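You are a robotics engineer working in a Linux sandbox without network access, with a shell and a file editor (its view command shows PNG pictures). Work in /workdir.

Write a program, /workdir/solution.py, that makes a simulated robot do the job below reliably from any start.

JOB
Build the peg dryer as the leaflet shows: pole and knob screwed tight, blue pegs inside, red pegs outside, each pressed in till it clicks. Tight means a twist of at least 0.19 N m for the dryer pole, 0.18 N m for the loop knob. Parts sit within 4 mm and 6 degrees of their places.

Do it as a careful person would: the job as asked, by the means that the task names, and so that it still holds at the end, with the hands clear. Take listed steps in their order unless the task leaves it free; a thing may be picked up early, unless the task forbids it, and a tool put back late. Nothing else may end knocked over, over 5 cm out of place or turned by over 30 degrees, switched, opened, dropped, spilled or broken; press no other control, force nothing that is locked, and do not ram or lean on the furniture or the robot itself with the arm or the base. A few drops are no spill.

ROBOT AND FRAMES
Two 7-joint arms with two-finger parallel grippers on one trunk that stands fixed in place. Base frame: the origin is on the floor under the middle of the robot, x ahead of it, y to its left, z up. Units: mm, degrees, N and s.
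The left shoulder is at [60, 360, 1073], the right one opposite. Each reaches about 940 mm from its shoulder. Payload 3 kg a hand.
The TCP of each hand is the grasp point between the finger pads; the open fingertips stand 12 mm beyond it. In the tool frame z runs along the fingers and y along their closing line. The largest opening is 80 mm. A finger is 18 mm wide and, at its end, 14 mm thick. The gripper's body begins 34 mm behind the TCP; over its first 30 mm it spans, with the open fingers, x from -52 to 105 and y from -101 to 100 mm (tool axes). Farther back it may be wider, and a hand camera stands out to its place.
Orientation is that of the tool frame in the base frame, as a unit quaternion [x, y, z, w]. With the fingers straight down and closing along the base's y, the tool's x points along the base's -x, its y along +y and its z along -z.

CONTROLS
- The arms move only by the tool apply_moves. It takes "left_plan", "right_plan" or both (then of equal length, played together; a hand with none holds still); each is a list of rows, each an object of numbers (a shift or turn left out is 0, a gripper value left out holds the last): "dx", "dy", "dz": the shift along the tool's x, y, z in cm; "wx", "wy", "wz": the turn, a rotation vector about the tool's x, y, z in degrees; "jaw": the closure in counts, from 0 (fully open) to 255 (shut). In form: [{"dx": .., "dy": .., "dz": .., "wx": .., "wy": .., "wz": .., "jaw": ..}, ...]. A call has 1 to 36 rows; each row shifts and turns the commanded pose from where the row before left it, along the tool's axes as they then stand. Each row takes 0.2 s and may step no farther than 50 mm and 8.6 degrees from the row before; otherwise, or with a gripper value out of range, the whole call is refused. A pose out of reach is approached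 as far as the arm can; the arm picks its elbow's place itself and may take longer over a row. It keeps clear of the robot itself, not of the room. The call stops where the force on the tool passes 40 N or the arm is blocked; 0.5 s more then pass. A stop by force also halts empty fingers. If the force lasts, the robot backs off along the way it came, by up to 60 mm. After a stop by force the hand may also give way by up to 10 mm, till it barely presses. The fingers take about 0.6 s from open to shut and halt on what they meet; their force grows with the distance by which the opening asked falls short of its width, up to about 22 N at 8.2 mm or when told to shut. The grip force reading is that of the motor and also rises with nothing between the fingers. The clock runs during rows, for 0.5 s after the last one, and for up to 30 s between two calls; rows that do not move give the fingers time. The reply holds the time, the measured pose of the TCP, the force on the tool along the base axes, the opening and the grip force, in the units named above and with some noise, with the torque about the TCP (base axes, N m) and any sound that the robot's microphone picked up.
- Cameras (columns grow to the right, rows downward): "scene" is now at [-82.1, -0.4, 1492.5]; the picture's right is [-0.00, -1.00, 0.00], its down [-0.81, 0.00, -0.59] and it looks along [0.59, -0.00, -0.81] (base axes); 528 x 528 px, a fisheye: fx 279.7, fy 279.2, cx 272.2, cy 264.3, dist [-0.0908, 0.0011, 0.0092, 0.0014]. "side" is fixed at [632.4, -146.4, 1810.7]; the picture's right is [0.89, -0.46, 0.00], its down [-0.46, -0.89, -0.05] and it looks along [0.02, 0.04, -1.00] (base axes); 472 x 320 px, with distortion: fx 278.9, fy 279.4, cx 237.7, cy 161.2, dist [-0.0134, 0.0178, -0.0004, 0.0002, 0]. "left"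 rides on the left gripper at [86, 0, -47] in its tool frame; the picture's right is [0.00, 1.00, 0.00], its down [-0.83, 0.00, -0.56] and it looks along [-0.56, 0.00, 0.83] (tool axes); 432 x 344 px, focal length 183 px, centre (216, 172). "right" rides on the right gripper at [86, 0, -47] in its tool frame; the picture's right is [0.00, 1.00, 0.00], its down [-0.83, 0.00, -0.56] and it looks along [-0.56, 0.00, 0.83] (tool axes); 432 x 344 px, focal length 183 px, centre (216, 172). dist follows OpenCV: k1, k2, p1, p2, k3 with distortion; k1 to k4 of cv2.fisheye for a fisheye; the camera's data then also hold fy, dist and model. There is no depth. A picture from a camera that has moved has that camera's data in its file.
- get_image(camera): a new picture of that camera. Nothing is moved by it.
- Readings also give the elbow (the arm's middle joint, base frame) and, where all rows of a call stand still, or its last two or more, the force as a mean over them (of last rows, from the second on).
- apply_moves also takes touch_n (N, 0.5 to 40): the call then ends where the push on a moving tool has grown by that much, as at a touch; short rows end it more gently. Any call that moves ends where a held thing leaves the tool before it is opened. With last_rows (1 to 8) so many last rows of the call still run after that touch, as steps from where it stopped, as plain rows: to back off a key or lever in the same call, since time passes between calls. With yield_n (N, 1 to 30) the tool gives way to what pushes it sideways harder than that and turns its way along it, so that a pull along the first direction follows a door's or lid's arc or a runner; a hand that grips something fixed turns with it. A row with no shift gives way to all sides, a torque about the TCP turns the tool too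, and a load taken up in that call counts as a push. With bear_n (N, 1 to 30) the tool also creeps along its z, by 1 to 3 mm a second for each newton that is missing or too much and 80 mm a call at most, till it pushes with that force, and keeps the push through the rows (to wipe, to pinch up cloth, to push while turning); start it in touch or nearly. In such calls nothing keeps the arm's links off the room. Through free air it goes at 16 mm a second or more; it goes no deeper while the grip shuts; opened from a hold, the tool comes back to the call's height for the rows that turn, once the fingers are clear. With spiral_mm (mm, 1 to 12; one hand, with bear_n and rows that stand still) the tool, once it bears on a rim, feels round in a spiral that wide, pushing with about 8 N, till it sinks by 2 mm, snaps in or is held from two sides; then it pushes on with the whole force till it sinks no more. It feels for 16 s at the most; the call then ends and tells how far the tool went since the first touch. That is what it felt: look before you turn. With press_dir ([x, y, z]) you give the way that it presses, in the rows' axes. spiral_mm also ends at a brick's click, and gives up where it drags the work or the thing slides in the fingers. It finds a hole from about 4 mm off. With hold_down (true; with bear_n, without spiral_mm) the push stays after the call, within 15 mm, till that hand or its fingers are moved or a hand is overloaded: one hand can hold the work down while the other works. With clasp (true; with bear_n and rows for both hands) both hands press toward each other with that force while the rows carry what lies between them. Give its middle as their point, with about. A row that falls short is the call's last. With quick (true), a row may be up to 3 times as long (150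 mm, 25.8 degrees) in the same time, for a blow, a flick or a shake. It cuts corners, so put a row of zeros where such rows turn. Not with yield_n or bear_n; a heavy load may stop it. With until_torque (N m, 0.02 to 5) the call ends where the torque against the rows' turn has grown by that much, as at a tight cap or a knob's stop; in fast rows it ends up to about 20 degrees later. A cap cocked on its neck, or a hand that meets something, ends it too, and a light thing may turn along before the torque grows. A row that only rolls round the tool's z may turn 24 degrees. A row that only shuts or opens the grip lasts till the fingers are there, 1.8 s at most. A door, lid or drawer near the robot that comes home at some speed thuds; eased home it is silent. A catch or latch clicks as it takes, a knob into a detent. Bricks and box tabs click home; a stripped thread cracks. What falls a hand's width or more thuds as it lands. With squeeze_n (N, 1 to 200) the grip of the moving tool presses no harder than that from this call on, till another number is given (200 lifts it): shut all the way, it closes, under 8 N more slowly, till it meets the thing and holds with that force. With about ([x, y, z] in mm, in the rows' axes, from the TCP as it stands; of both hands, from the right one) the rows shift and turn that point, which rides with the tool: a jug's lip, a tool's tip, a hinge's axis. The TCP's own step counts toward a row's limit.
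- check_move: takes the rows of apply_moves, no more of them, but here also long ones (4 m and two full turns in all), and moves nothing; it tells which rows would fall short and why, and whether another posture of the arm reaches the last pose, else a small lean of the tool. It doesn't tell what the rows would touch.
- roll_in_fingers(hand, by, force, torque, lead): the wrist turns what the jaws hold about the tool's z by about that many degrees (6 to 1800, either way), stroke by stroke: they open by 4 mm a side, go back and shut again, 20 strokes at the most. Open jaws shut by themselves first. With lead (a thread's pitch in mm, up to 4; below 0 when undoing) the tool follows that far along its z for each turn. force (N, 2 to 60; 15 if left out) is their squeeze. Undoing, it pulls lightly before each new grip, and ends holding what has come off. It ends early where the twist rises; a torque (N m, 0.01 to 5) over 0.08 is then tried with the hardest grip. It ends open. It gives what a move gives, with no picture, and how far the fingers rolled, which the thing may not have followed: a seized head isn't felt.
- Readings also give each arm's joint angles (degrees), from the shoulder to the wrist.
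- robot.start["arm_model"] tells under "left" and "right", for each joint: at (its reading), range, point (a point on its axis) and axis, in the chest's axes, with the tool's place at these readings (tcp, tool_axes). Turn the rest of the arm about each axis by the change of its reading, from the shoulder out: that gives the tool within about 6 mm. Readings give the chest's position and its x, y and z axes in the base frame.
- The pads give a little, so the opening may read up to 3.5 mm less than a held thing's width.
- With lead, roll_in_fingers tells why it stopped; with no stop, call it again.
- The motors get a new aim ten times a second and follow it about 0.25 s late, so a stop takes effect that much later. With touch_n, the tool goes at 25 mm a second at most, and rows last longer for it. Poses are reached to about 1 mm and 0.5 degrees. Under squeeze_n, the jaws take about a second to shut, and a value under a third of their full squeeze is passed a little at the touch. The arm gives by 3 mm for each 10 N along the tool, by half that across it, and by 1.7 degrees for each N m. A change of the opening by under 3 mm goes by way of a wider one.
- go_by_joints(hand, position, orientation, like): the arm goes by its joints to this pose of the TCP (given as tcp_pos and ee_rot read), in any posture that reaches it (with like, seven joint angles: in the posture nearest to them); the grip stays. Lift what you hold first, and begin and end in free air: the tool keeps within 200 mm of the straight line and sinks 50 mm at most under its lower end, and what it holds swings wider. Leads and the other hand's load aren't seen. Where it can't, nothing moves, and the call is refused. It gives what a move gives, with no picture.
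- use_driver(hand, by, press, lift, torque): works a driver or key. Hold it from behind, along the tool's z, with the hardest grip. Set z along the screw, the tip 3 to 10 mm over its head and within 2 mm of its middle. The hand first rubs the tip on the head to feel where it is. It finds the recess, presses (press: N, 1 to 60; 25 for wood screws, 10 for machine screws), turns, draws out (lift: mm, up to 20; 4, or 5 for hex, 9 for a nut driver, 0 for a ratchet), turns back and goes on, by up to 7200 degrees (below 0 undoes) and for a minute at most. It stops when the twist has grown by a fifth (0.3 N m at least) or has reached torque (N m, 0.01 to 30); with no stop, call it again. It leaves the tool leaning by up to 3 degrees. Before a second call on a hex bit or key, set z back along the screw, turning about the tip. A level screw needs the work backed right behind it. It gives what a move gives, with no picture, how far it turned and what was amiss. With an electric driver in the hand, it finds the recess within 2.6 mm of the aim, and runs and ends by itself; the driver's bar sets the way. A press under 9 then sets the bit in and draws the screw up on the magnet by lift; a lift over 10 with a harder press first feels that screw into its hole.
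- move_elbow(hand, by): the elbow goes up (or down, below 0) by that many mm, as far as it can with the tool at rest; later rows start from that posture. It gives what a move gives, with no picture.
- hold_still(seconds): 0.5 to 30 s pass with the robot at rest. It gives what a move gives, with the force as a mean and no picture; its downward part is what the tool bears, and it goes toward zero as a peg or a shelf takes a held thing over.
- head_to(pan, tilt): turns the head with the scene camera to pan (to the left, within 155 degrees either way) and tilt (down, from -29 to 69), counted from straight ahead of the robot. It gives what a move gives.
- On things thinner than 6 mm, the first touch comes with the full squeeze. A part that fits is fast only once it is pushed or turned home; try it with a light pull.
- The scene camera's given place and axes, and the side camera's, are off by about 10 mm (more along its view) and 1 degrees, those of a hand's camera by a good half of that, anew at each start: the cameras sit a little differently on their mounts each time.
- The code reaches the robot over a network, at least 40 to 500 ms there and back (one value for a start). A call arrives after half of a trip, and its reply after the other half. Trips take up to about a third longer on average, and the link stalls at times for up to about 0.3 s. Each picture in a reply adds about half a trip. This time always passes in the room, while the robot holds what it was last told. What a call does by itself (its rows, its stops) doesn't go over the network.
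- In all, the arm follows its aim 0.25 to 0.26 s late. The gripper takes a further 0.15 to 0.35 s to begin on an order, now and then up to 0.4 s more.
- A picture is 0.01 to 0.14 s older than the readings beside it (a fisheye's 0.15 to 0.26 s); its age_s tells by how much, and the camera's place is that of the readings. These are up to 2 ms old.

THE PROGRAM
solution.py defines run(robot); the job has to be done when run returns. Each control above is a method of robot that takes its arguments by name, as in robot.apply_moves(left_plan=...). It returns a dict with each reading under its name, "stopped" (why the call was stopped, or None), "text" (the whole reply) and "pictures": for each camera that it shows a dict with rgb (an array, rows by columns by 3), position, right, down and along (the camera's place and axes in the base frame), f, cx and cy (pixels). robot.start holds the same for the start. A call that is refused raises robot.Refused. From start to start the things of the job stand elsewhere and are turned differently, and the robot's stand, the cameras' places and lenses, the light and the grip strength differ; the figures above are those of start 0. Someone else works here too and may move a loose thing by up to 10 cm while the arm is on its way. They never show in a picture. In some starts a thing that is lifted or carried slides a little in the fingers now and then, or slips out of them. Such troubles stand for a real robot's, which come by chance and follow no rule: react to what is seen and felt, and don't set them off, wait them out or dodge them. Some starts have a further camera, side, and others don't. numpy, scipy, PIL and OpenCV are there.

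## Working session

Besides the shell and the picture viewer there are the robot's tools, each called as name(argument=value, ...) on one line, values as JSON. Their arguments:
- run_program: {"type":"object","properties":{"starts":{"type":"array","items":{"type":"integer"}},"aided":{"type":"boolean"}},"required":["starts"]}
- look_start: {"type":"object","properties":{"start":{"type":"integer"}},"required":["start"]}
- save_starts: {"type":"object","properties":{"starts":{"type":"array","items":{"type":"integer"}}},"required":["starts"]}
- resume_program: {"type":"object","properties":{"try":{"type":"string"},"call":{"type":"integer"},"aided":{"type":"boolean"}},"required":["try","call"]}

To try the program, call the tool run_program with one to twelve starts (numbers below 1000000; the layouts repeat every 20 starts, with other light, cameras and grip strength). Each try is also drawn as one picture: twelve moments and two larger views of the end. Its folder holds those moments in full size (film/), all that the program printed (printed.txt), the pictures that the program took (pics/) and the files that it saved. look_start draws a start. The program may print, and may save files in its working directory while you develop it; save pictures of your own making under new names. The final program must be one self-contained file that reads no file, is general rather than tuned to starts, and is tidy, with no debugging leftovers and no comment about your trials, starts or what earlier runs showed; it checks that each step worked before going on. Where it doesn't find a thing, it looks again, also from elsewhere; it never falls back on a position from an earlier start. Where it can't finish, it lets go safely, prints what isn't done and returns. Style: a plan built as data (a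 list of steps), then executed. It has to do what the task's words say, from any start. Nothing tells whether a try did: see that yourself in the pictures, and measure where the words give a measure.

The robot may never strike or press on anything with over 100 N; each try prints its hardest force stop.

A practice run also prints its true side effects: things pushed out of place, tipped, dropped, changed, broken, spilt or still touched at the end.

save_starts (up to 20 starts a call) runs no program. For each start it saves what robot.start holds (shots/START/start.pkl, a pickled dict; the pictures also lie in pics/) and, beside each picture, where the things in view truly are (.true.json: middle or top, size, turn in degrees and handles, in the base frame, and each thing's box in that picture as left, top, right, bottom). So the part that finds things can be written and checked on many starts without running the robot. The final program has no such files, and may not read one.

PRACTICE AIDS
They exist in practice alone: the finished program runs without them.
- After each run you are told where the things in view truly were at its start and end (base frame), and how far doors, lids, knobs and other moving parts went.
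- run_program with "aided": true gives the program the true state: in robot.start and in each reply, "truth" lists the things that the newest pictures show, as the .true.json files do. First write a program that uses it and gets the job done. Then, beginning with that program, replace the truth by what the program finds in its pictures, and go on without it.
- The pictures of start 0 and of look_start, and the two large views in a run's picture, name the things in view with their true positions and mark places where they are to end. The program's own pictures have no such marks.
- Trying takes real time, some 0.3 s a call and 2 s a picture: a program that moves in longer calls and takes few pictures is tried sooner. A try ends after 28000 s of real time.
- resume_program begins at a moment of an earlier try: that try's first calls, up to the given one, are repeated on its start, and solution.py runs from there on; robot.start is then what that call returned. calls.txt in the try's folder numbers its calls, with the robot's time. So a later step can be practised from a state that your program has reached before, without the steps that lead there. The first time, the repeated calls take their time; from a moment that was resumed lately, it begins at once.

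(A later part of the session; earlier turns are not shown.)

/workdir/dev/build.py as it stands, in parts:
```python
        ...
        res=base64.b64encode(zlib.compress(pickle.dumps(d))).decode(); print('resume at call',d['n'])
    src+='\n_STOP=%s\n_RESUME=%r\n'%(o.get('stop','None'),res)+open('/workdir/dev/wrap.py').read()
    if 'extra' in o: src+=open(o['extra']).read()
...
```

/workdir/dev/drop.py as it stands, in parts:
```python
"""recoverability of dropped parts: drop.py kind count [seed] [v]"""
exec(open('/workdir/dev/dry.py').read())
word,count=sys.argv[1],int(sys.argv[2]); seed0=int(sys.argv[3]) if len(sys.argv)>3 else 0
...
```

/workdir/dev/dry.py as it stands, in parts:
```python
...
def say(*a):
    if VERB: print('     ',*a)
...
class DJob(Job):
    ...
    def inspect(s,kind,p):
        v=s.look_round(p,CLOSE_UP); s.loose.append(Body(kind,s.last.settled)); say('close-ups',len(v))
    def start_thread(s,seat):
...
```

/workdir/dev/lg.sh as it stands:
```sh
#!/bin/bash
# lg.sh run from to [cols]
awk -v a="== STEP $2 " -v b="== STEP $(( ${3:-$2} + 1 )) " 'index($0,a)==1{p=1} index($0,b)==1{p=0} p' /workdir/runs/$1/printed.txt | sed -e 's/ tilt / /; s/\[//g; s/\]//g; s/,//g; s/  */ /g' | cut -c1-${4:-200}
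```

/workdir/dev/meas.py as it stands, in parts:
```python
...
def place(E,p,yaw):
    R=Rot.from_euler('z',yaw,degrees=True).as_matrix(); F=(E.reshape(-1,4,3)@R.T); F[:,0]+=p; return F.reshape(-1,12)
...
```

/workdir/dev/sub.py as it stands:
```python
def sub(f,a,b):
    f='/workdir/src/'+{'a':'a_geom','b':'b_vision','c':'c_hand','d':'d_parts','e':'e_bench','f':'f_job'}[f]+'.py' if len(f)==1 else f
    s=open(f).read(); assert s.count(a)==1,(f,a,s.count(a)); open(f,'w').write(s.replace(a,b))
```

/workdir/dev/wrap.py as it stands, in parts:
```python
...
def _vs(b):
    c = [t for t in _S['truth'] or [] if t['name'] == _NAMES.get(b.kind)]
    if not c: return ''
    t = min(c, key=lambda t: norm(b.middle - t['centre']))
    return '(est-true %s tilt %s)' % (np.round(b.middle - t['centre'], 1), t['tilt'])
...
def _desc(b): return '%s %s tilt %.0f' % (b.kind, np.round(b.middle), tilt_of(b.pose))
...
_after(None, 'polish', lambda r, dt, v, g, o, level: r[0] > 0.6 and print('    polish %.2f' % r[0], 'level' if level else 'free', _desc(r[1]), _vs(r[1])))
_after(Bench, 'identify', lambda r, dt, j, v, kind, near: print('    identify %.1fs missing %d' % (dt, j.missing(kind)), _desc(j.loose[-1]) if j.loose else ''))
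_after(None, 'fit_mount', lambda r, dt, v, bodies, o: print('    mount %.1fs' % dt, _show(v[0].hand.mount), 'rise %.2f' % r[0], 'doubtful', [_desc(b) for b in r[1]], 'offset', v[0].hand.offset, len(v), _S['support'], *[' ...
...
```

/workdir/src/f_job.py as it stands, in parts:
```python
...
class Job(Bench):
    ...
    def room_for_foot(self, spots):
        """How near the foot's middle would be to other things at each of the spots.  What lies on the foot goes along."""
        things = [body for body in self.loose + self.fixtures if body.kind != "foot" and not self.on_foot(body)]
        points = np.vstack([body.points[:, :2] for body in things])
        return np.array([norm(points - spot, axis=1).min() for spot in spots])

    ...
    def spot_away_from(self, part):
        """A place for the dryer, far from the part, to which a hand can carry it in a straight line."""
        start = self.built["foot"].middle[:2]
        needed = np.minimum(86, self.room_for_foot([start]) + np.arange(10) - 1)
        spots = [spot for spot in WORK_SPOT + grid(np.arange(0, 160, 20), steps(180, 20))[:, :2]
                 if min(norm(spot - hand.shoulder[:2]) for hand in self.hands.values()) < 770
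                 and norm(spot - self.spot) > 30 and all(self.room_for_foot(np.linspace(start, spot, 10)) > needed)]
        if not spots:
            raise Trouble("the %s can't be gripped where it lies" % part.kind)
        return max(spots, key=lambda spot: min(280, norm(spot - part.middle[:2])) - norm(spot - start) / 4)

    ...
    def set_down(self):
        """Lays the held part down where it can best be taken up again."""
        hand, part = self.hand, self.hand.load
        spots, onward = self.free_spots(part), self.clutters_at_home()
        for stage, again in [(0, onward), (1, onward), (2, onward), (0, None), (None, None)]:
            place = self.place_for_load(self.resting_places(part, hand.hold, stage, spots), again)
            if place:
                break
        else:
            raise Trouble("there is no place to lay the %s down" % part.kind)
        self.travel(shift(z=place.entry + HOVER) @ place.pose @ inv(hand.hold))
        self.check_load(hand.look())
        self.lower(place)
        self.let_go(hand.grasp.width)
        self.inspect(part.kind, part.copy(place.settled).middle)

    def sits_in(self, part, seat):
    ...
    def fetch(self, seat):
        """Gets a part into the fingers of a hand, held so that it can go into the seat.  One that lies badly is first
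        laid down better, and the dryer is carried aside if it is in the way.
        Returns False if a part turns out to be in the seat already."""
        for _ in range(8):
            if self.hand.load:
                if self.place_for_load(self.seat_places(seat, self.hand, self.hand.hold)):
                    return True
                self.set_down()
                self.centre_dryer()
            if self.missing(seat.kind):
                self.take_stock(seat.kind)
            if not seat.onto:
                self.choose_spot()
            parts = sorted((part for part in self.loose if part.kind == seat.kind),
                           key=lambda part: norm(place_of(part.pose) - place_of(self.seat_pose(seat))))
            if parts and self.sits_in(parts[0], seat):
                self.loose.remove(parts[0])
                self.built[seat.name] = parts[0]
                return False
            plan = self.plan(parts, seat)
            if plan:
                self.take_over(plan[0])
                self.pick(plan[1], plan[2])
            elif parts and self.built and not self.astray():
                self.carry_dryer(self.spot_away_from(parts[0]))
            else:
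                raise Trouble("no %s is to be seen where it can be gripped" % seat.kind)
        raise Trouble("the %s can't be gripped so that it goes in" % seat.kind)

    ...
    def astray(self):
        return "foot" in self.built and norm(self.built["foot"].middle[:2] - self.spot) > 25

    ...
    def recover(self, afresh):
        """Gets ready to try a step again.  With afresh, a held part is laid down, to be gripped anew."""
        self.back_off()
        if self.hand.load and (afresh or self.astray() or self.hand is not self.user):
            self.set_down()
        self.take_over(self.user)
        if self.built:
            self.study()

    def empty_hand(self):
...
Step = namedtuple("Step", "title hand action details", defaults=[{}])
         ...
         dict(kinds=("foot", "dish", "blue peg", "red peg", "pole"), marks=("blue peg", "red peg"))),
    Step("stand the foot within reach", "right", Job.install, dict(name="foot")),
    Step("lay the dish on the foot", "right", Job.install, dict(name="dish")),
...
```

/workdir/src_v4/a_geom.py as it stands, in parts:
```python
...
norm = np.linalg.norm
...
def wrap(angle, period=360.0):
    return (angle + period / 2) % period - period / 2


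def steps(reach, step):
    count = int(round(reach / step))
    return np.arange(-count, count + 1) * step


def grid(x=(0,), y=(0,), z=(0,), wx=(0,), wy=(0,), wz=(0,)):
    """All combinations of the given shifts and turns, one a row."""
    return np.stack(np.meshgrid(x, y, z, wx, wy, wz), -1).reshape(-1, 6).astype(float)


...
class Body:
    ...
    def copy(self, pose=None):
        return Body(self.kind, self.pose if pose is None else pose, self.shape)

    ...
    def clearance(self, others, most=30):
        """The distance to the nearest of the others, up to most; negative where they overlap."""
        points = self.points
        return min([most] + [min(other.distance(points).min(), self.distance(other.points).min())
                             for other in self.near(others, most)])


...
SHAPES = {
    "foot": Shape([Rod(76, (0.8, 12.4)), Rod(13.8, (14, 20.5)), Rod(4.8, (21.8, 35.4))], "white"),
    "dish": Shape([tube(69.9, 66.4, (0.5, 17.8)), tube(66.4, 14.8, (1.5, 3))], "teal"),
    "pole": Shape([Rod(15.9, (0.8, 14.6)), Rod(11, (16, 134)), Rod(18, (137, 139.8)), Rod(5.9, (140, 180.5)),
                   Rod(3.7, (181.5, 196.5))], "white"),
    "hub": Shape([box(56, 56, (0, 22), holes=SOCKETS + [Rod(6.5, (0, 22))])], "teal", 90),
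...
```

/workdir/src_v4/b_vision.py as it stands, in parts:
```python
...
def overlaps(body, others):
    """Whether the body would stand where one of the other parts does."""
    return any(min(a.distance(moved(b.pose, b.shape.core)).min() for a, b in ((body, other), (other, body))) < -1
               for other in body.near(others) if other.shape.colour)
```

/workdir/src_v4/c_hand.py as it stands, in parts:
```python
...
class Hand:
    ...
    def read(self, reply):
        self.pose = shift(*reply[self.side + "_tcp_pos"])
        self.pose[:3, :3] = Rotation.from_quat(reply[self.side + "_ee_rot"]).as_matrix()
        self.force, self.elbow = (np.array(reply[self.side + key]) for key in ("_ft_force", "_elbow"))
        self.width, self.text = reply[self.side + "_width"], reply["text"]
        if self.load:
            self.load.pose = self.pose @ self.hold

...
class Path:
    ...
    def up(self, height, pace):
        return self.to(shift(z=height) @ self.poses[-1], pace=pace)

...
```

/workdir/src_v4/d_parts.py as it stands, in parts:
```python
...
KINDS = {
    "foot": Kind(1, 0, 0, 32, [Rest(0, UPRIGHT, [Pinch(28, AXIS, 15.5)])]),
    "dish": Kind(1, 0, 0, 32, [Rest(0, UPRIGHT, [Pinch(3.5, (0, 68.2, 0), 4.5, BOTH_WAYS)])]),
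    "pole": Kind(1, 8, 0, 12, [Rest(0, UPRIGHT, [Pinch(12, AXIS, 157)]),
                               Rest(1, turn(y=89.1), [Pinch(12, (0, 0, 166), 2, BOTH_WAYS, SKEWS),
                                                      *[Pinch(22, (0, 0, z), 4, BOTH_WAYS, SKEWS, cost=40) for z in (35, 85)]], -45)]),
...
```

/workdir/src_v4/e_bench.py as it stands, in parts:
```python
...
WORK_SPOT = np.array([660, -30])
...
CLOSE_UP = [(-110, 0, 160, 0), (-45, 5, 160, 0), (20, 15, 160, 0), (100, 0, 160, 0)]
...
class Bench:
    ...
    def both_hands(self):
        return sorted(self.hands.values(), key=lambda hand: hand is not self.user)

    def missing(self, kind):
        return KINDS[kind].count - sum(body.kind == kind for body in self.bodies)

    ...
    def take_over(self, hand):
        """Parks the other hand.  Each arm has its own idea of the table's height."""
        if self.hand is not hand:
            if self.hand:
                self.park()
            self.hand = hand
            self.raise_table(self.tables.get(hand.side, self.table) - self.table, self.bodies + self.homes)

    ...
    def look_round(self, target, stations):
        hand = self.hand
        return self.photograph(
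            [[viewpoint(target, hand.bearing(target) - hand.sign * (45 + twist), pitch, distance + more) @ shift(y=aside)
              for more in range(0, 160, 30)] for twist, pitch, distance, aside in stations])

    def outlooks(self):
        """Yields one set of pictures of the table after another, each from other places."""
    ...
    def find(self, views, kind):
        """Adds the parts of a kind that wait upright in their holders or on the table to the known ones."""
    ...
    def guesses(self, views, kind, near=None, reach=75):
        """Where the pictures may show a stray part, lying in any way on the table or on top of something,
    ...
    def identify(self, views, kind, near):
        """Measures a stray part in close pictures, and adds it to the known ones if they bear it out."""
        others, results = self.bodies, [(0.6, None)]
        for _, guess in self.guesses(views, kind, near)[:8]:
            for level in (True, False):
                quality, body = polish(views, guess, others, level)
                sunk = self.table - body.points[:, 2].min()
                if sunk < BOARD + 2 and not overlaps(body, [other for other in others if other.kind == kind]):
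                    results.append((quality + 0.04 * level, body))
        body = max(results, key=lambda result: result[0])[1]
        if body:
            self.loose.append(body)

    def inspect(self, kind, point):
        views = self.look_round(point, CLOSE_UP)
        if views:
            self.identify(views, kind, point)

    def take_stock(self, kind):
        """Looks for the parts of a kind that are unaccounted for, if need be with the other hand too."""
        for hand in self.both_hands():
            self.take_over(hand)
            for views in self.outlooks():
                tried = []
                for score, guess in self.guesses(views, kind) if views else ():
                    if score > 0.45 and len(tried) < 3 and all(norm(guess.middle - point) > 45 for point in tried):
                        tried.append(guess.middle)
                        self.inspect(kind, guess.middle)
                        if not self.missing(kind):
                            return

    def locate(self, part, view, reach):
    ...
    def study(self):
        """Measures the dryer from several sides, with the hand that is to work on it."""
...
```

```bash
cd /workdir && for r in 018_start5 019_start2 020_start7 021_start8 023_start13 024_start18; do echo "-- $r"; grep -m1 -B6 "no longer where it was" runs/$r/printed.txt | cut -c1-170; done; echo; dev/lg.sh 022_start11 9 9 170 | head -30
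```

```text
-- 018_start5
  #618 t1179 R14 [667.9, -307.2, 887.4] yaw -60 tilt 14.8 F [0.1, -0.1, -1.0] T [-0.02, -0.04, 0.0] w 34.0 q7 33.5 
  #619 look right
    locate red peg moved 0.86 score 1.00 {'red ': 0.88} [ 675.23 -321.62  756.43   -0.  ] (est-true [ 0.2 -0.6 -0.6] tilt 0)
  #620 t1184 R16 [676.1, -323.0, 825.1] yaw -60 tilt 14.8 F [0.3, 0.3, 1.4] T [0.01, 0.02, 0.01] w 34.0 q7 31.1 >> the right forearm leant on something, up to 6 N
  #621 look right
    search red peg 0.0s []
press in the red peg on arm 3: the red peg is no longer where it was
-- 019_start2
== STEP 16 drops (call 400, t 0, cpu 1)
  #401 t787 R10 [348.5, -115.0, 1065.5] yaw 65 tilt 26.5 F [1.1, 0.2, 0.7] T [0.01, 0.03, -0.01] w 33.5 q7 -2.3 sw -27 
  #402 look right
    search blue peg 0.1s ['0.76@648,-266']
trouble the blue peg is no longer where it was
-- 020_start7
  #112 t295 LELBOW [685.1, -29.0, 1027.6] yaw -178 tilt 0.1 F [-0.3, 0.2, 0.2] T [0.01, -0.01, -0.02] w 79.7 q7 -138 sw 19 >> left hand out of reach, approached as far as
  #113 t298 L11 [626.3, 135.8, 836.3] yaw -180 tilt 0.1 F [-0.7, -0.1, 0.3] T [0.02, 0.01, 0.02] w 72.2 q7 -146 sw 13 
  #114 look left
    locate hub moved 0.21 scores 1.0 1.0 supports [0.91, 0.91] [625.97 136.27 748.64   0.6 ] (est-true [-0.   0.3 -0.4] tilt 0)
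  #115 t303 L15 [625.0, 136.0, 776.4] yaw -180 tilt 0.1 F [0.2, 0.0, -0.8] T [-0.01, -0.03, 0.01] w 72.2 q7 -144 sw 14 
  #116 look left
put the hub on: the hub is no longer where it was
-- 021_start8
    seated hub -1.5 score 0.93 [ 0.   0.  -1.5  0.   0.   0. ] (est-true [-0.3  0.3 -0.3] tilt 0)
done: put the hub on
== STEP 10 put arm 1 in (call 146, t 381, cpu 45)
    plan 0.7s arm [543. -26. 766.] tilt 0 left cost 110 width 22 yaw -90 lean 0
  #147 t387 L17 [542.0, -63.2, 845.5] yaw -115 tilt 0.1 F [-0.3, 0.8, -0.1] T [0.01, 0.03, -0.02] w 51.5 q7 -66 sw 9 
  #148 look left
put arm 1 in: the arm is no longer where it was
-- 023_start13
    seated foot -0.5 score 0.82 [ 0.   0.  -0.5  0.   0.   0. ] (est-true [0.  0.5 0.1] tilt 0)
done: stand the foot within reach
== STEP 4 lay the dish on the foot (call 70, t 142, cpu 27)
    plan 0.1s dish [ 813. -249.  758.] tilt 0 right cost 0 width 4 yaw 180 lean 0
  #71 t145 R7 [810.2, -182.8, 827.0] yaw -180 tilt 0.3 F [-0.6, -0.2, -0.3] T [0.01, -0.05, 0.01] w 25.1 q7 -160 sw -15 
  #72 look right
lay the dish on the foot: the dish is no longer where it was
-- 024_start18
done: stand the foot within reach
== STEP 4 lay the dish on the foot (call 48, t 99, cpu 27)
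    plan 0.1s dish [ 821. -244.  758.] tilt 0 right cost 0 width 4 yaw 195 lean 0
  #49 t100 RELBOW [658.9, -30.3, 837.3] yaw 180 tilt 0.5 F [-0.2, 0.1, 0.8] T [-0.03, -0.01, 0.0] w 43.6 q7 -147 sw -5 >> right hand out of reach, approached as far as th
  #50 t103 R7 [802.5, -178.2, 826.4] yaw -165 tilt 0.2 F [-0.1, 0.5, 0.0] T [-0.03, -0.01, -0.02] w 25.7 q7 -178 sw -7 
  #51 look right
lay the dish on the foot: the dish is no longer where it was

== STEP 9 put the hub on (call 110 t 236 cpu 25)
 #111 t242 L25 541.4 169.8 1029.2 yaw 0 8.1 F -0.4 0.3 0.1 T -0.01 0.01 0.0 w 79.8 q7 22 sw -3 
 #112 look left
 #113 t244 L6 541.6 338.8 1025.9 yaw 0 8.0 F -0.2 0.8 -0.2 T -0.01 -0.02 0.01 w 79.8 q7 0 sw -2 
 #114 look left
 search hub 6.7s '1.00@66693759' '0.98@66096769' '0.66@65194776' '0.66@65195776' '0.65@66493759' '0.61@64696786' '0.61@66890759'
 #115 t254 L10 661.7 89.1 841.0 yaw 41 0.2 F 0.8 0.2 0.1 T -0.01 -0.01 -0.02 w 79.8 q7 74 sw 11 
 #116 look left
 #117 t258 L15 636.8 105.0 867.7 yaw -24 5.1 F 0.0 -0.3 0.0 T -0.02 0.0 0.0 w 79.8 q7 15 sw 15 
 #118 look left
 #119 t261 L12 666.3 119.9 841.4 yaw -89 15.3 F 0.9 -0.3 -0.8 T 0.0 0.03 -0.01 w 79.8 q7 -56 sw 34 
 #120 look left
 #121 t263 LELBOW 666.3 119.3 841.7 yaw -89 15.0 F 0.5 0.4 -1.0 T 0.01 -0.01 0.0 w 79.8 q7 -79 sw 8 >> left hand out of reach approached as far as the arm can: row 1
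 #122 t267 L14 704.0 101.3 896.1 yaw -169 0.2 F -0.4 0.5 0.3 T -0.02 -0.01 0.01 w 79.8 q7 -137 sw 16 
 #123 look left
 search hub 6.3s '0.95@66694759' '0.44@66494769' '0.37@64891776' '0.37@666110776' '0.36@666110776' '0.36@66494759' '0.35@64894776'
 polish 0.94 level hub 666. 94. 760. 0 (est-true -0. -0.4 -0.4 tilt 0)
 polish 0.93 free hub 666. 94. 760. 0 (est-true -0. -0.4 -0.3 tilt 0)
 polish 0.94 free hub 666. 94. 760. 0 (est-true -0. -0.4 -0.3 tilt 0)
 polish 0.93 free hub 666. 94. 760. 0 (est-true -0. -0.4 -0.3 tilt 0)
 identify 9.8s missing 0 hub 666. 94. 760. 0
 plan 0.1s hub 666. 94. 760. 0 left cost 0 width 56 yaw -89 lean 0
 #124 t280 L12 665.4 93.1 835.4 yaw -89 0.4 F 0.0 0.6 0.6 T 0.03 -0.02 -0.01 w 72.0 q7 -61 sw 5 
 #125 look left
 locate hub moved 0.33 scores 1.0 1.0 any 0.96 supports 0.93 0.93 666.3 93.77 748.58 1.72 (est-true 0.3 -0.2 -0.4 0)
 #126 t284 L15 666.4 93.4 774.2 yaw -88 0.3 F -0.2 -0.3 -0.4 T -0.03 -0.02 -0.01 w 72.0 q7 -60 sw 5 
 #127 look left
 locate hub moved 0.37 scores 1.0 1.0 any 0.93 supports 0.77 0.77 666.19 93.7 748.24 1.4 (est-true 0.1 -0.3 -0.8 0)
 #128 t286 L5 666.2 92.9 784.8 yaw -88 0.3 F -0.1 0.3 -0.2 T -0.01 0.02 0.01 w 55.6 q7 -60 sw 5 
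 #129 t290 L15 659.5 -30.3 1019.8 yaw -117 0.1 F -0.2 0.6 -0.8 T -0.01 0.01 0.04 w 55.6 q7 -79 sw 9 
```

```bash
cd /workdir && python3 - <<'E'
exec(open('dev/sub.py').read())
sub('f','''        needed = np.minimum(86, self.room_for_foot([start]) + np.arange(10) - 1)
        spots = [spot for spot in WORK_SPOT + grid(np.arange(0, 160, 20), steps(180, 20))[:, :2]''',
'''        needed = np.minimum([79] * 9 + [86], self.room_for_foot([start]) + np.arange(10) - 3)
        spots = [spot for spot in WORK_SPOT + grid(np.arange(-20, 160, 20), steps(180, 20))[:, :2]''')
sub('f','''            plan = self.plan(parts, seat)
''','''            strays = [part for part in parts if all(norm(part.middle - home.middle) > 20 for home in self.homes)]
            plan = self.plan(strays, seat) or self.plan(parts, seat)
''')
sub('f','''        """Gets a part into the fingers of a hand, held so that it can go into the seat.  One that lies badly is first
        laid down better, and the dryer is carried aside if it is in the way.
''','''        """Gets a part into the fingers of a hand, held so that it can go into the seat.  Strays are taken first.
        One that lies badly is laid down better, and the dryer is carried aside if it is in the way.
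''')
sub('f','''        self.take_over(self.user)
        if self.built:
            self.study()
''','''        if self.built and not self.astray():
            self.take_over(self.user)
            self.study()
''')
sub('f','''        self.inspect(part.kind, part.copy(place.settled).middle)
''','''        _, found = self.inspect(part.kind, part.copy(place.settled).middle)
        if found:
            self.loose.append(found)
''')
sub('f','''    Step("stand the foot within reach"''','''    Step("look for parts that are still missing", "right", Job.find_the_rest),
    Step("stand the foot within reach"''')
sub('e','''        """Measures a stray part in close pictures, and adds it to the known ones if they bear it out."""''',
'''        """Measures a stray part in close pictures.  Returns how well they bear it out, and the part, if they do."""''')
sub('e','''        body = max(results, key=lambda result: result[0])[1]
        if body:
            self.loose.append(body)

    def inspect(self, kind, point):
        views = self.look_round(point, CLOSE_UP)
        if views:
            self.identify(views, kind, point)

    def take_stock(self, kind):
        """Looks for the parts of a kind that are unaccounted for, if need be with the other hand too."""
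        for hand in self.both_hands():
            self.take_over(hand)
            for views in self.outlooks():
                tried = []
                for score, guess in self.guesses(views, kind) if views else ():
                    if score > 0.45 and len(tried) < 3 and all(norm(guess.middle - point) > 45 for point in tried):
                        tried.append(guess.middle)
                        self.inspect(kind, guess.middle)
                        if not self.missing(kind):
                            return
''','''        return max(results, key=lambda result: result[0])

    def inspect(self, kind, point):
        views = self.look_round(point, CLOSE_UP)
        return self.identify(views, kind, point) if views else (0, None)

    def leads(self, kind):
        """Yields the points where wide pictures may show a stray part, if need be those of the other hand too."""
        for hand in self.both_hands():
            self.take_over(hand)
            for views in filter(None, self.outlooks()):
                points = []
                for score, guess in self.guesses(views, kind):
                    if score > 0.45 and all(norm(guess.middle - point) > 45 for point in points):
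                        points.append(guess.middle)
                yield from points[:3]

    def take_stock(self, kind):
        """Looks for the parts of a kind that are unaccounted for.  The edges of known parts may feign one
        next to them, so a faint find there counts only if nothing better turns up."""
        faint = [(0, None)]
        for point in self.leads(kind):
            quality, part = self.inspect(kind, point)
            alike = [body for body in self.bodies if body.shape.colour == SHAPES[kind].colour]
            if part and quality < 0.82 and part.clearance(alike) < 10:
                faint.append((quality, part))
            elif part:
                self.loose.append(part)
            if not self.missing(kind):
                return
        _, part = max(faint, key=lambda find: find[0])
        if part and not overlaps(part, self.loose):
            self.loose.append(part)

    def find_the_rest(self):
        for kind in filter(self.missing, KINDS):
            self.take_stock(kind)
''')
sub('dev/dry.py','''s.loose.append(Body(kind,s.last.settled)); say('close-ups',len(v))''','''say('close-ups',len(v)); return 1,Body(kind,s.last.settled)''')
sub('dev/wrap.py','''print('    identify %.1fs missing %d' % (dt, j.missing(kind)), _desc(j.loose[-1]) if j.loose else '')''','''print('    identify %.1fs %.2f' % (dt, r[0]), (_desc(r[1]) + ' ' + _vs(r[1])) if r[1] else 'nothing')''')
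E
python3 dev/dry.py 3 5 && (timeout 550 python3 dev/drop.py arm 40 0 > /tmp/a.txt & timeout 550 python3 dev/drop.py peg 40 0 > /tmp/p.txt; wait; cat /tmp/a.txt /tmp/p.txt)
```

```text
layout 3 True set-downs 1 clock 922 cpu 15
layout 5 True set-downs 1 clock 922 cpu 15
OK   seed 5 step 13 rest 1 at [702.  57.] lev 0 r 97 yaw 138 moves 1 carries 1 cpu 6
OK   seed 7 step 14 rest 4 at [ 609. -104.] lev 0 r 90 yaw -46 moves 2 carries 2 cpu 7
OK   seed 8 step 13 rest 1 at [712.  54.] lev 0 r 99 yaw 172 moves 1 carries 1 cpu 6
OK   seed 11 step 11 rest 3 at [712.  44.] lev 0 r 90 yaw -26 moves 3 carries 2 cpu 12
OK   seed 12 step 13 rest 1 at [729.  53.] lev 0 r 108 yaw -26 moves 1 carries 1 cpu 5
OK   seed 13 step 14 rest 4 at [ 627. -105.] lev 0 r 82 yaw -5 moves 2 carries 2 cpu 7
OK   seed 15 step 14 rest 1 at [ 642. -124.] lev 0 r 96 yaw -9 moves 0 carries 1 cpu 2
OK   seed 18 step 14 rest 1 at [ 641. -120.] lev 0 r 92 yaw 4 moves 0 carries 1 cpu 2
OK   seed 20 step 14 rest 1 at [707.  59.] lev 0 r 101 yaw 2 moves 0 carries 1 cpu 2
OK   seed 21 step 12 rest 3 at [666.  53.] lev 0 r 83 yaw -7 moves 3 carries 2 cpu 11
   TROUBLE 14 put arm 4 in no arm is to be seen where it can be gripped ['go', 'install', 'fetch']
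FAIL seed 26 step 14 rest 1 at [812. 179.] lev 0 r 259 yaw -173 moves 0 carries 1 cpu 2
OK   seed 28 step 13 rest 4 at [686.  60.] lev 0 r 94 yaw -5 moves 3 carries 2 cpu 10
OK   seed 29 step 14 rest 1 at [722.  40.] lev 0 r 94 yaw 116 moves 0 carries 1 cpu 3
OK   seed 32 step 14 rest 1 at [763.  25.] lev 0 r 117 yaw 112 moves 1 carries 2 cpu 4
OK   seed 33 step 14 rest 5 at [737.  54.] lev 0 r 114 yaw 149 moves 3 carries 2 cpu 8
OK   seed 34 step 11 rest 1 at [735. -85.] lev 0 r 93 yaw 73 moves 1 carries 1 cpu 6
OK   seed 39 step 14 rest 1 at [708.  53.] lev 0 r 96 yaw 154 moves 0 carries 1 cpu 2
arm 39 of 40
OK   seed 1 step 23 rest 0 at [ 638. -110.] lev 0 r 83 yaw 0 moves 0 carries 1 cpu 3
OK   seed 2 step 26 rest 1 at [ 702. -153.] lev 0 r 130 yaw -123 moves 2 carries 2 cpu 7
   TROUBLE 27 press in the red peg on arm 4 no red peg is to be seen where it can be gripped ['go', 'install', 'fetch']
FAIL seed 4 step 25 rest 2 at [593. -94.] lev 0 r 93 yaw 136 moves 0 carries 1 cpu 44
OK   seed 7 step 27 rest 1 at [ 588. -145.] lev 0 r 136 yaw -46 moves 2 carries 2 cpu 7
OK   seed 11 step 21 rest 1 at [595. -96.] lev 0 r 93 yaw -26 moves 2 carries 2 cpu 8
OK   seed 12 step 24 rest 0 at [780. -52.] lev 0 r 122 yaw 0 moves 0 carries 1 cpu 5
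OK   seed 13 step 27 rest 1 at [ 607. -109.] lev 0 r 96 yaw -19 moves 2 carries 2 cpu 6
OK   seed 14 step 21 rest 1 at [ 592. -130.] lev 0 r 121 yaw -95 moves 2 carries 2 cpu 9
OK   seed 17 step 25 rest 1 at [ 592. -185.] lev 0 r 169 yaw 6 moves 2 carries 2 cpu 8
OK   seed 21 step 22 rest 1 at [ 727. -119.] lev 0 r 111 yaw 177 moves 2 carries 2 cpu 7
OK   seed 28 step 25 rest 1 at [588.  11.] lev 0 r 83 yaw -121 moves 1 carries 2 cpu 7
OK   seed 35 step 20 rest 1 at [ 717. -115.] lev 0 r 102 yaw 0 moves 2 carries 2 cpu 7
OK   seed 38 step 21 rest 1 at [ 617. -171.] lev 0 r 148 yaw 14 moves 2 carries 2 cpu 7
peg 39 of 40
```

```bash
cd /workdir && awk 'length>120{print FILENAME":"FNR": "length": "$0}' src/*.py; python3 -c "import pyflakes" ; python3 -c "import pycodestyle"
```

```text
src/a_geom.py:274: 124:         return [other for other in others if other is not self and norm(other.middle - middle) < reach + other.shape.radius]
src/b_vision.py:301: 123:         scores = [Freedom([rival], sight_frame(view, guess.middle), [200] * 6).scan(views, others, grid(z=steps(50, 2)), 3)
src/c_hand.py:207: 122:         return min([30, points[:, 2].min() - self.table] + [b.distance(points).min() for b in body.near(self.bodies, 16)])
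src/c_hand.py:308: 129:             x, y, z, lean_x, lean_y, yaw = random.normal([-20, 0, 50, 0, 0, 0], [80, 80, 80, 20, 20, 40]) * random.random() * 1.5
src/c_hand.py:311: 124:             out, _ = self.grow(tips, shift(x, y, z) @ about(shift(*place_of(tip)), turn(lean_x, lean_y, yaw)) @ tip, margin)
src/c_hand.py:320: 129:         last = next(index for index in range(len(way) - 1, 0, -1) if index == 1 or self.is_clear(way[0], way[index], 2 * margin))
src/d_parts.py:24: 122:     Rest(1, turn(y=85.1), [Pinch(20, (0, 0, 62), 1.5, BOTH_WAYS), Pinch(12.5, (0, 0, 33), 1.5, BOTH_WAYS, SKEWS, cost=30),
src/d_parts.py:32: 135:                                                       *[Pinch(22, (0, 0, z), 4, BOTH_WAYS, SKEWS, cost=40) for z in (35, 85)]], -45)]),
src/d_parts.py:34: 152:                                Rest(1, turn(y=90), [Pinch(56, (0, 0, 16), 24, BOTH_WAYS), Pinch(22, (0, 0, 11), 36, (90, 270), SKEWS, cost=40)], -45)]),
src/d_parts.py:41: 123:         *[Rest(2, turn(x=side), [Pinch(12, (x, 0, 23), 2, (180, 0), SKEWS) for x in (25, 78)], -45) for side in (-90, 90)],
src/d_parts.py:45: 154:                                Rest(1, turn(y=90), [Pinch(30, (0, 0, 12), 3, BOTH_WAYS, SKEWS[:3]), Pinch(43, (0, 0, 21.5), 6, (90, 270), cost=60)], -45),
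src/d_parts.py:69: 122:     """The grasps for one of a kind's rests in which the hand keeps clear of the part; with onward, just the usual one."""
src/d_parts.py:79: 124:         if part.clearance([palm_at(tool), palm_at(approach), fingers_at(approach, max(pinch.width + 6, opening - 10))]) > 1:
src/d_parts.py:81: 125:             found.append(Grasp(pinch.cost + awkward, inv(part.pose) @ tool, inv(part.pose) @ approach, pinch.width, opening))
src/d_parts.py:86: 122:     """Which of its kind's rests the part is nearest to, and the turns about its own axis that match it with that rest."""
src/d_parts.py:106: 124:         turned = min((rest.turned @ spin for spin in spins(KINDS[kind].period)), key=lambda pose: lean_of(pose @ inv(hold)))
src/e_bench.py:70: 127:         for finder, margin, pace in ((route.plain, 15, 30 if hand.load else 45), (route.plain, 6, 20), (route.winding, 7, 12)):
src/e_bench.py:115: 121:             [[viewpoint(target, hand.bearing(target) - hand.sign * (45 + twist), pitch, distance + more) @ shift(y=aside)
src/e_bench.py:122: 125:             yield self.photograph([[shift(x, y * sign, self.table + height + more) @ down(yaw * sign, 8) for more in (0, 50)]
src/e_bench.py:182: 121:             first, across = max(((arm, row[np.abs(row[:, 0]) < 8, 1]) for arm, row in rows), key=lambda row: len(row[1]))
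src/e_bench.py:195: 128:         rests = [(grounded(kind, rest.turned), period if tilt_of(rest.turned) % 180 < 1 else 360) for rest in KINDS[kind].rests]
src/e_bench.py:202: 130:         seats = [seat for seat in SEATS.values() if seat.kind == kind and seat.onto in self.built and seat.name not in self.built]
src/e_bench.py:207: 122:                 rows = grid(steps(3, 1.5), steps(3, 1.5), np.arange(0, 13, 1.5), wz=steps(90 * (90 <= period <= 180), 10))
src/e_bench.py:267: 123:             score = max(freedom.scan([view], others, grid(), 1.5, False) - 0.15, freedom.scan([view], others, grid(), 1.5))
src/e_bench.py:289: 123:             cross = Freedom([b for b in everything if b.kind not in ("foot", "dish", "pole")], shift(*built["hub"].middle),
src/e_bench.py:291: 128:             cross.scan(views, others, grid(wz=steps(45, 0.75)), 1.5, judges=[b for b in everything if b.kind in ("hub", "arm")])
src/e_bench.py:305: 126:         found = search(views, base.kind, [(UPRIGHT, 0)], self.spots(base.pose[2, 3], base.middle), self.loose + self.fixtures)
src/e_bench.py:339: 121:         """Measures the part in the fingers, which may have slid since it was gripped.  Returns whether it shows well."""
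src/e_bench.py:347: 124:         for slid, spread, rows in ((False, [0.4, 0.3, 0.4, 0.5, 0.7, 0.5], grid()), (True, [1.5, 0.4, 4, 1, 4, 1], slides)):
src/f_job.py:12: 124: NUDGES = [(0, 0), (0.9, 0), (-0.9, 0), (0, 0.8), (0, -0.8), (1.8, 0), (-1.8, 0), (1, 1.2), (-1, -1.2), (1, -1.2), (-1, 1.2),
src/f_job.py:29: 122:         """How near the foot's middle would be to other things at each of the spots.  What lies on the foot goes along."""
src/f_job.py:37: 122:         self.spot = spots[np.argmin(norm(spots - WORK_SPOT, axis=1) + 10 * np.maximum(0, 96 - self.room_for_foot(spots)))]
src/f_job.py:54: 131:         return [Place((WRIST_TURN - hand.twist(pose @ inv(hold))) / 5 if seat.pitch else 0, pose, seat.entry, seat.play, kind.lean)
src/f_job.py:61: 133:         spots = grid(np.arange(near + 10, far, 35), [*np.arange(right, left + 25, 35), right - 135, left + 135], [self.table])[:, :3]
src/f_job.py:63: 121:         rooms = np.array([min(norm(points - spot, axis=1).min(), norm(spot - self.spot) - 110) for spot in spots[:, :2]])
src/f_job.py:90: 125:                 places += [Place(cost + slant, shift(z=10) @ at @ released, 5, 25, MOST_LEAN, at @ settled) for at in frames]
src/f_job.py:112: 138:                 options = [(30 * (other.hand is not self.user), (other, laid, again)) for other in onward for again in grasps(laid, True)]
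src/f_job.py:126: 132:             return cost if cost == np.inf else cost + self.best_place(clutter, part, grasp, places(inv(grasp.pose)), yaw, onward)[0]
src/f_job.py:128: 135:         options = [(grasp.cost + abs(hand.yaw(part.pose @ grasp.approach) - hand.yaw(hand.aim)) / 25, grasp) for grasp in grasps(part)]
src/f_job.py:139: 127:             for stage, hand in itertools.product(range(KINDS[part.kind].rests[rest_of(part)[0]].stage + 1), self.both_hands()):
src/f_job.py:164: 126:         return next((rise for rise in range(10, 91, 10) if part.copy(shift(z=rise) @ part.pose).clearance(others, 8) > 6), 10)
src/f_job.py:357: 123:             return clutter.cost(turned + [turned[end] @ shift(z=-STANDOFF) for end in (0, -1)], opening_for(grip.width), 0)
src/f_job.py:360: 130:         tool = cheapest([(abs(hand.twist(axis @ tool) + 60 * hand.sign - grip.sweep / 2) / 20, tool) for tool in tools], extra)[1]Traceback (most recent call last):
  File "<string>", line 1, in <module>
    import pyflakes
ModuleNotFoundError: No module named 'pyflakes'
Traceback (most recent call last):
  File "<string>", line 1, in <module>
    import pycodestyle
ModuleNotFoundError: No module named 'pycodestyle'
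```

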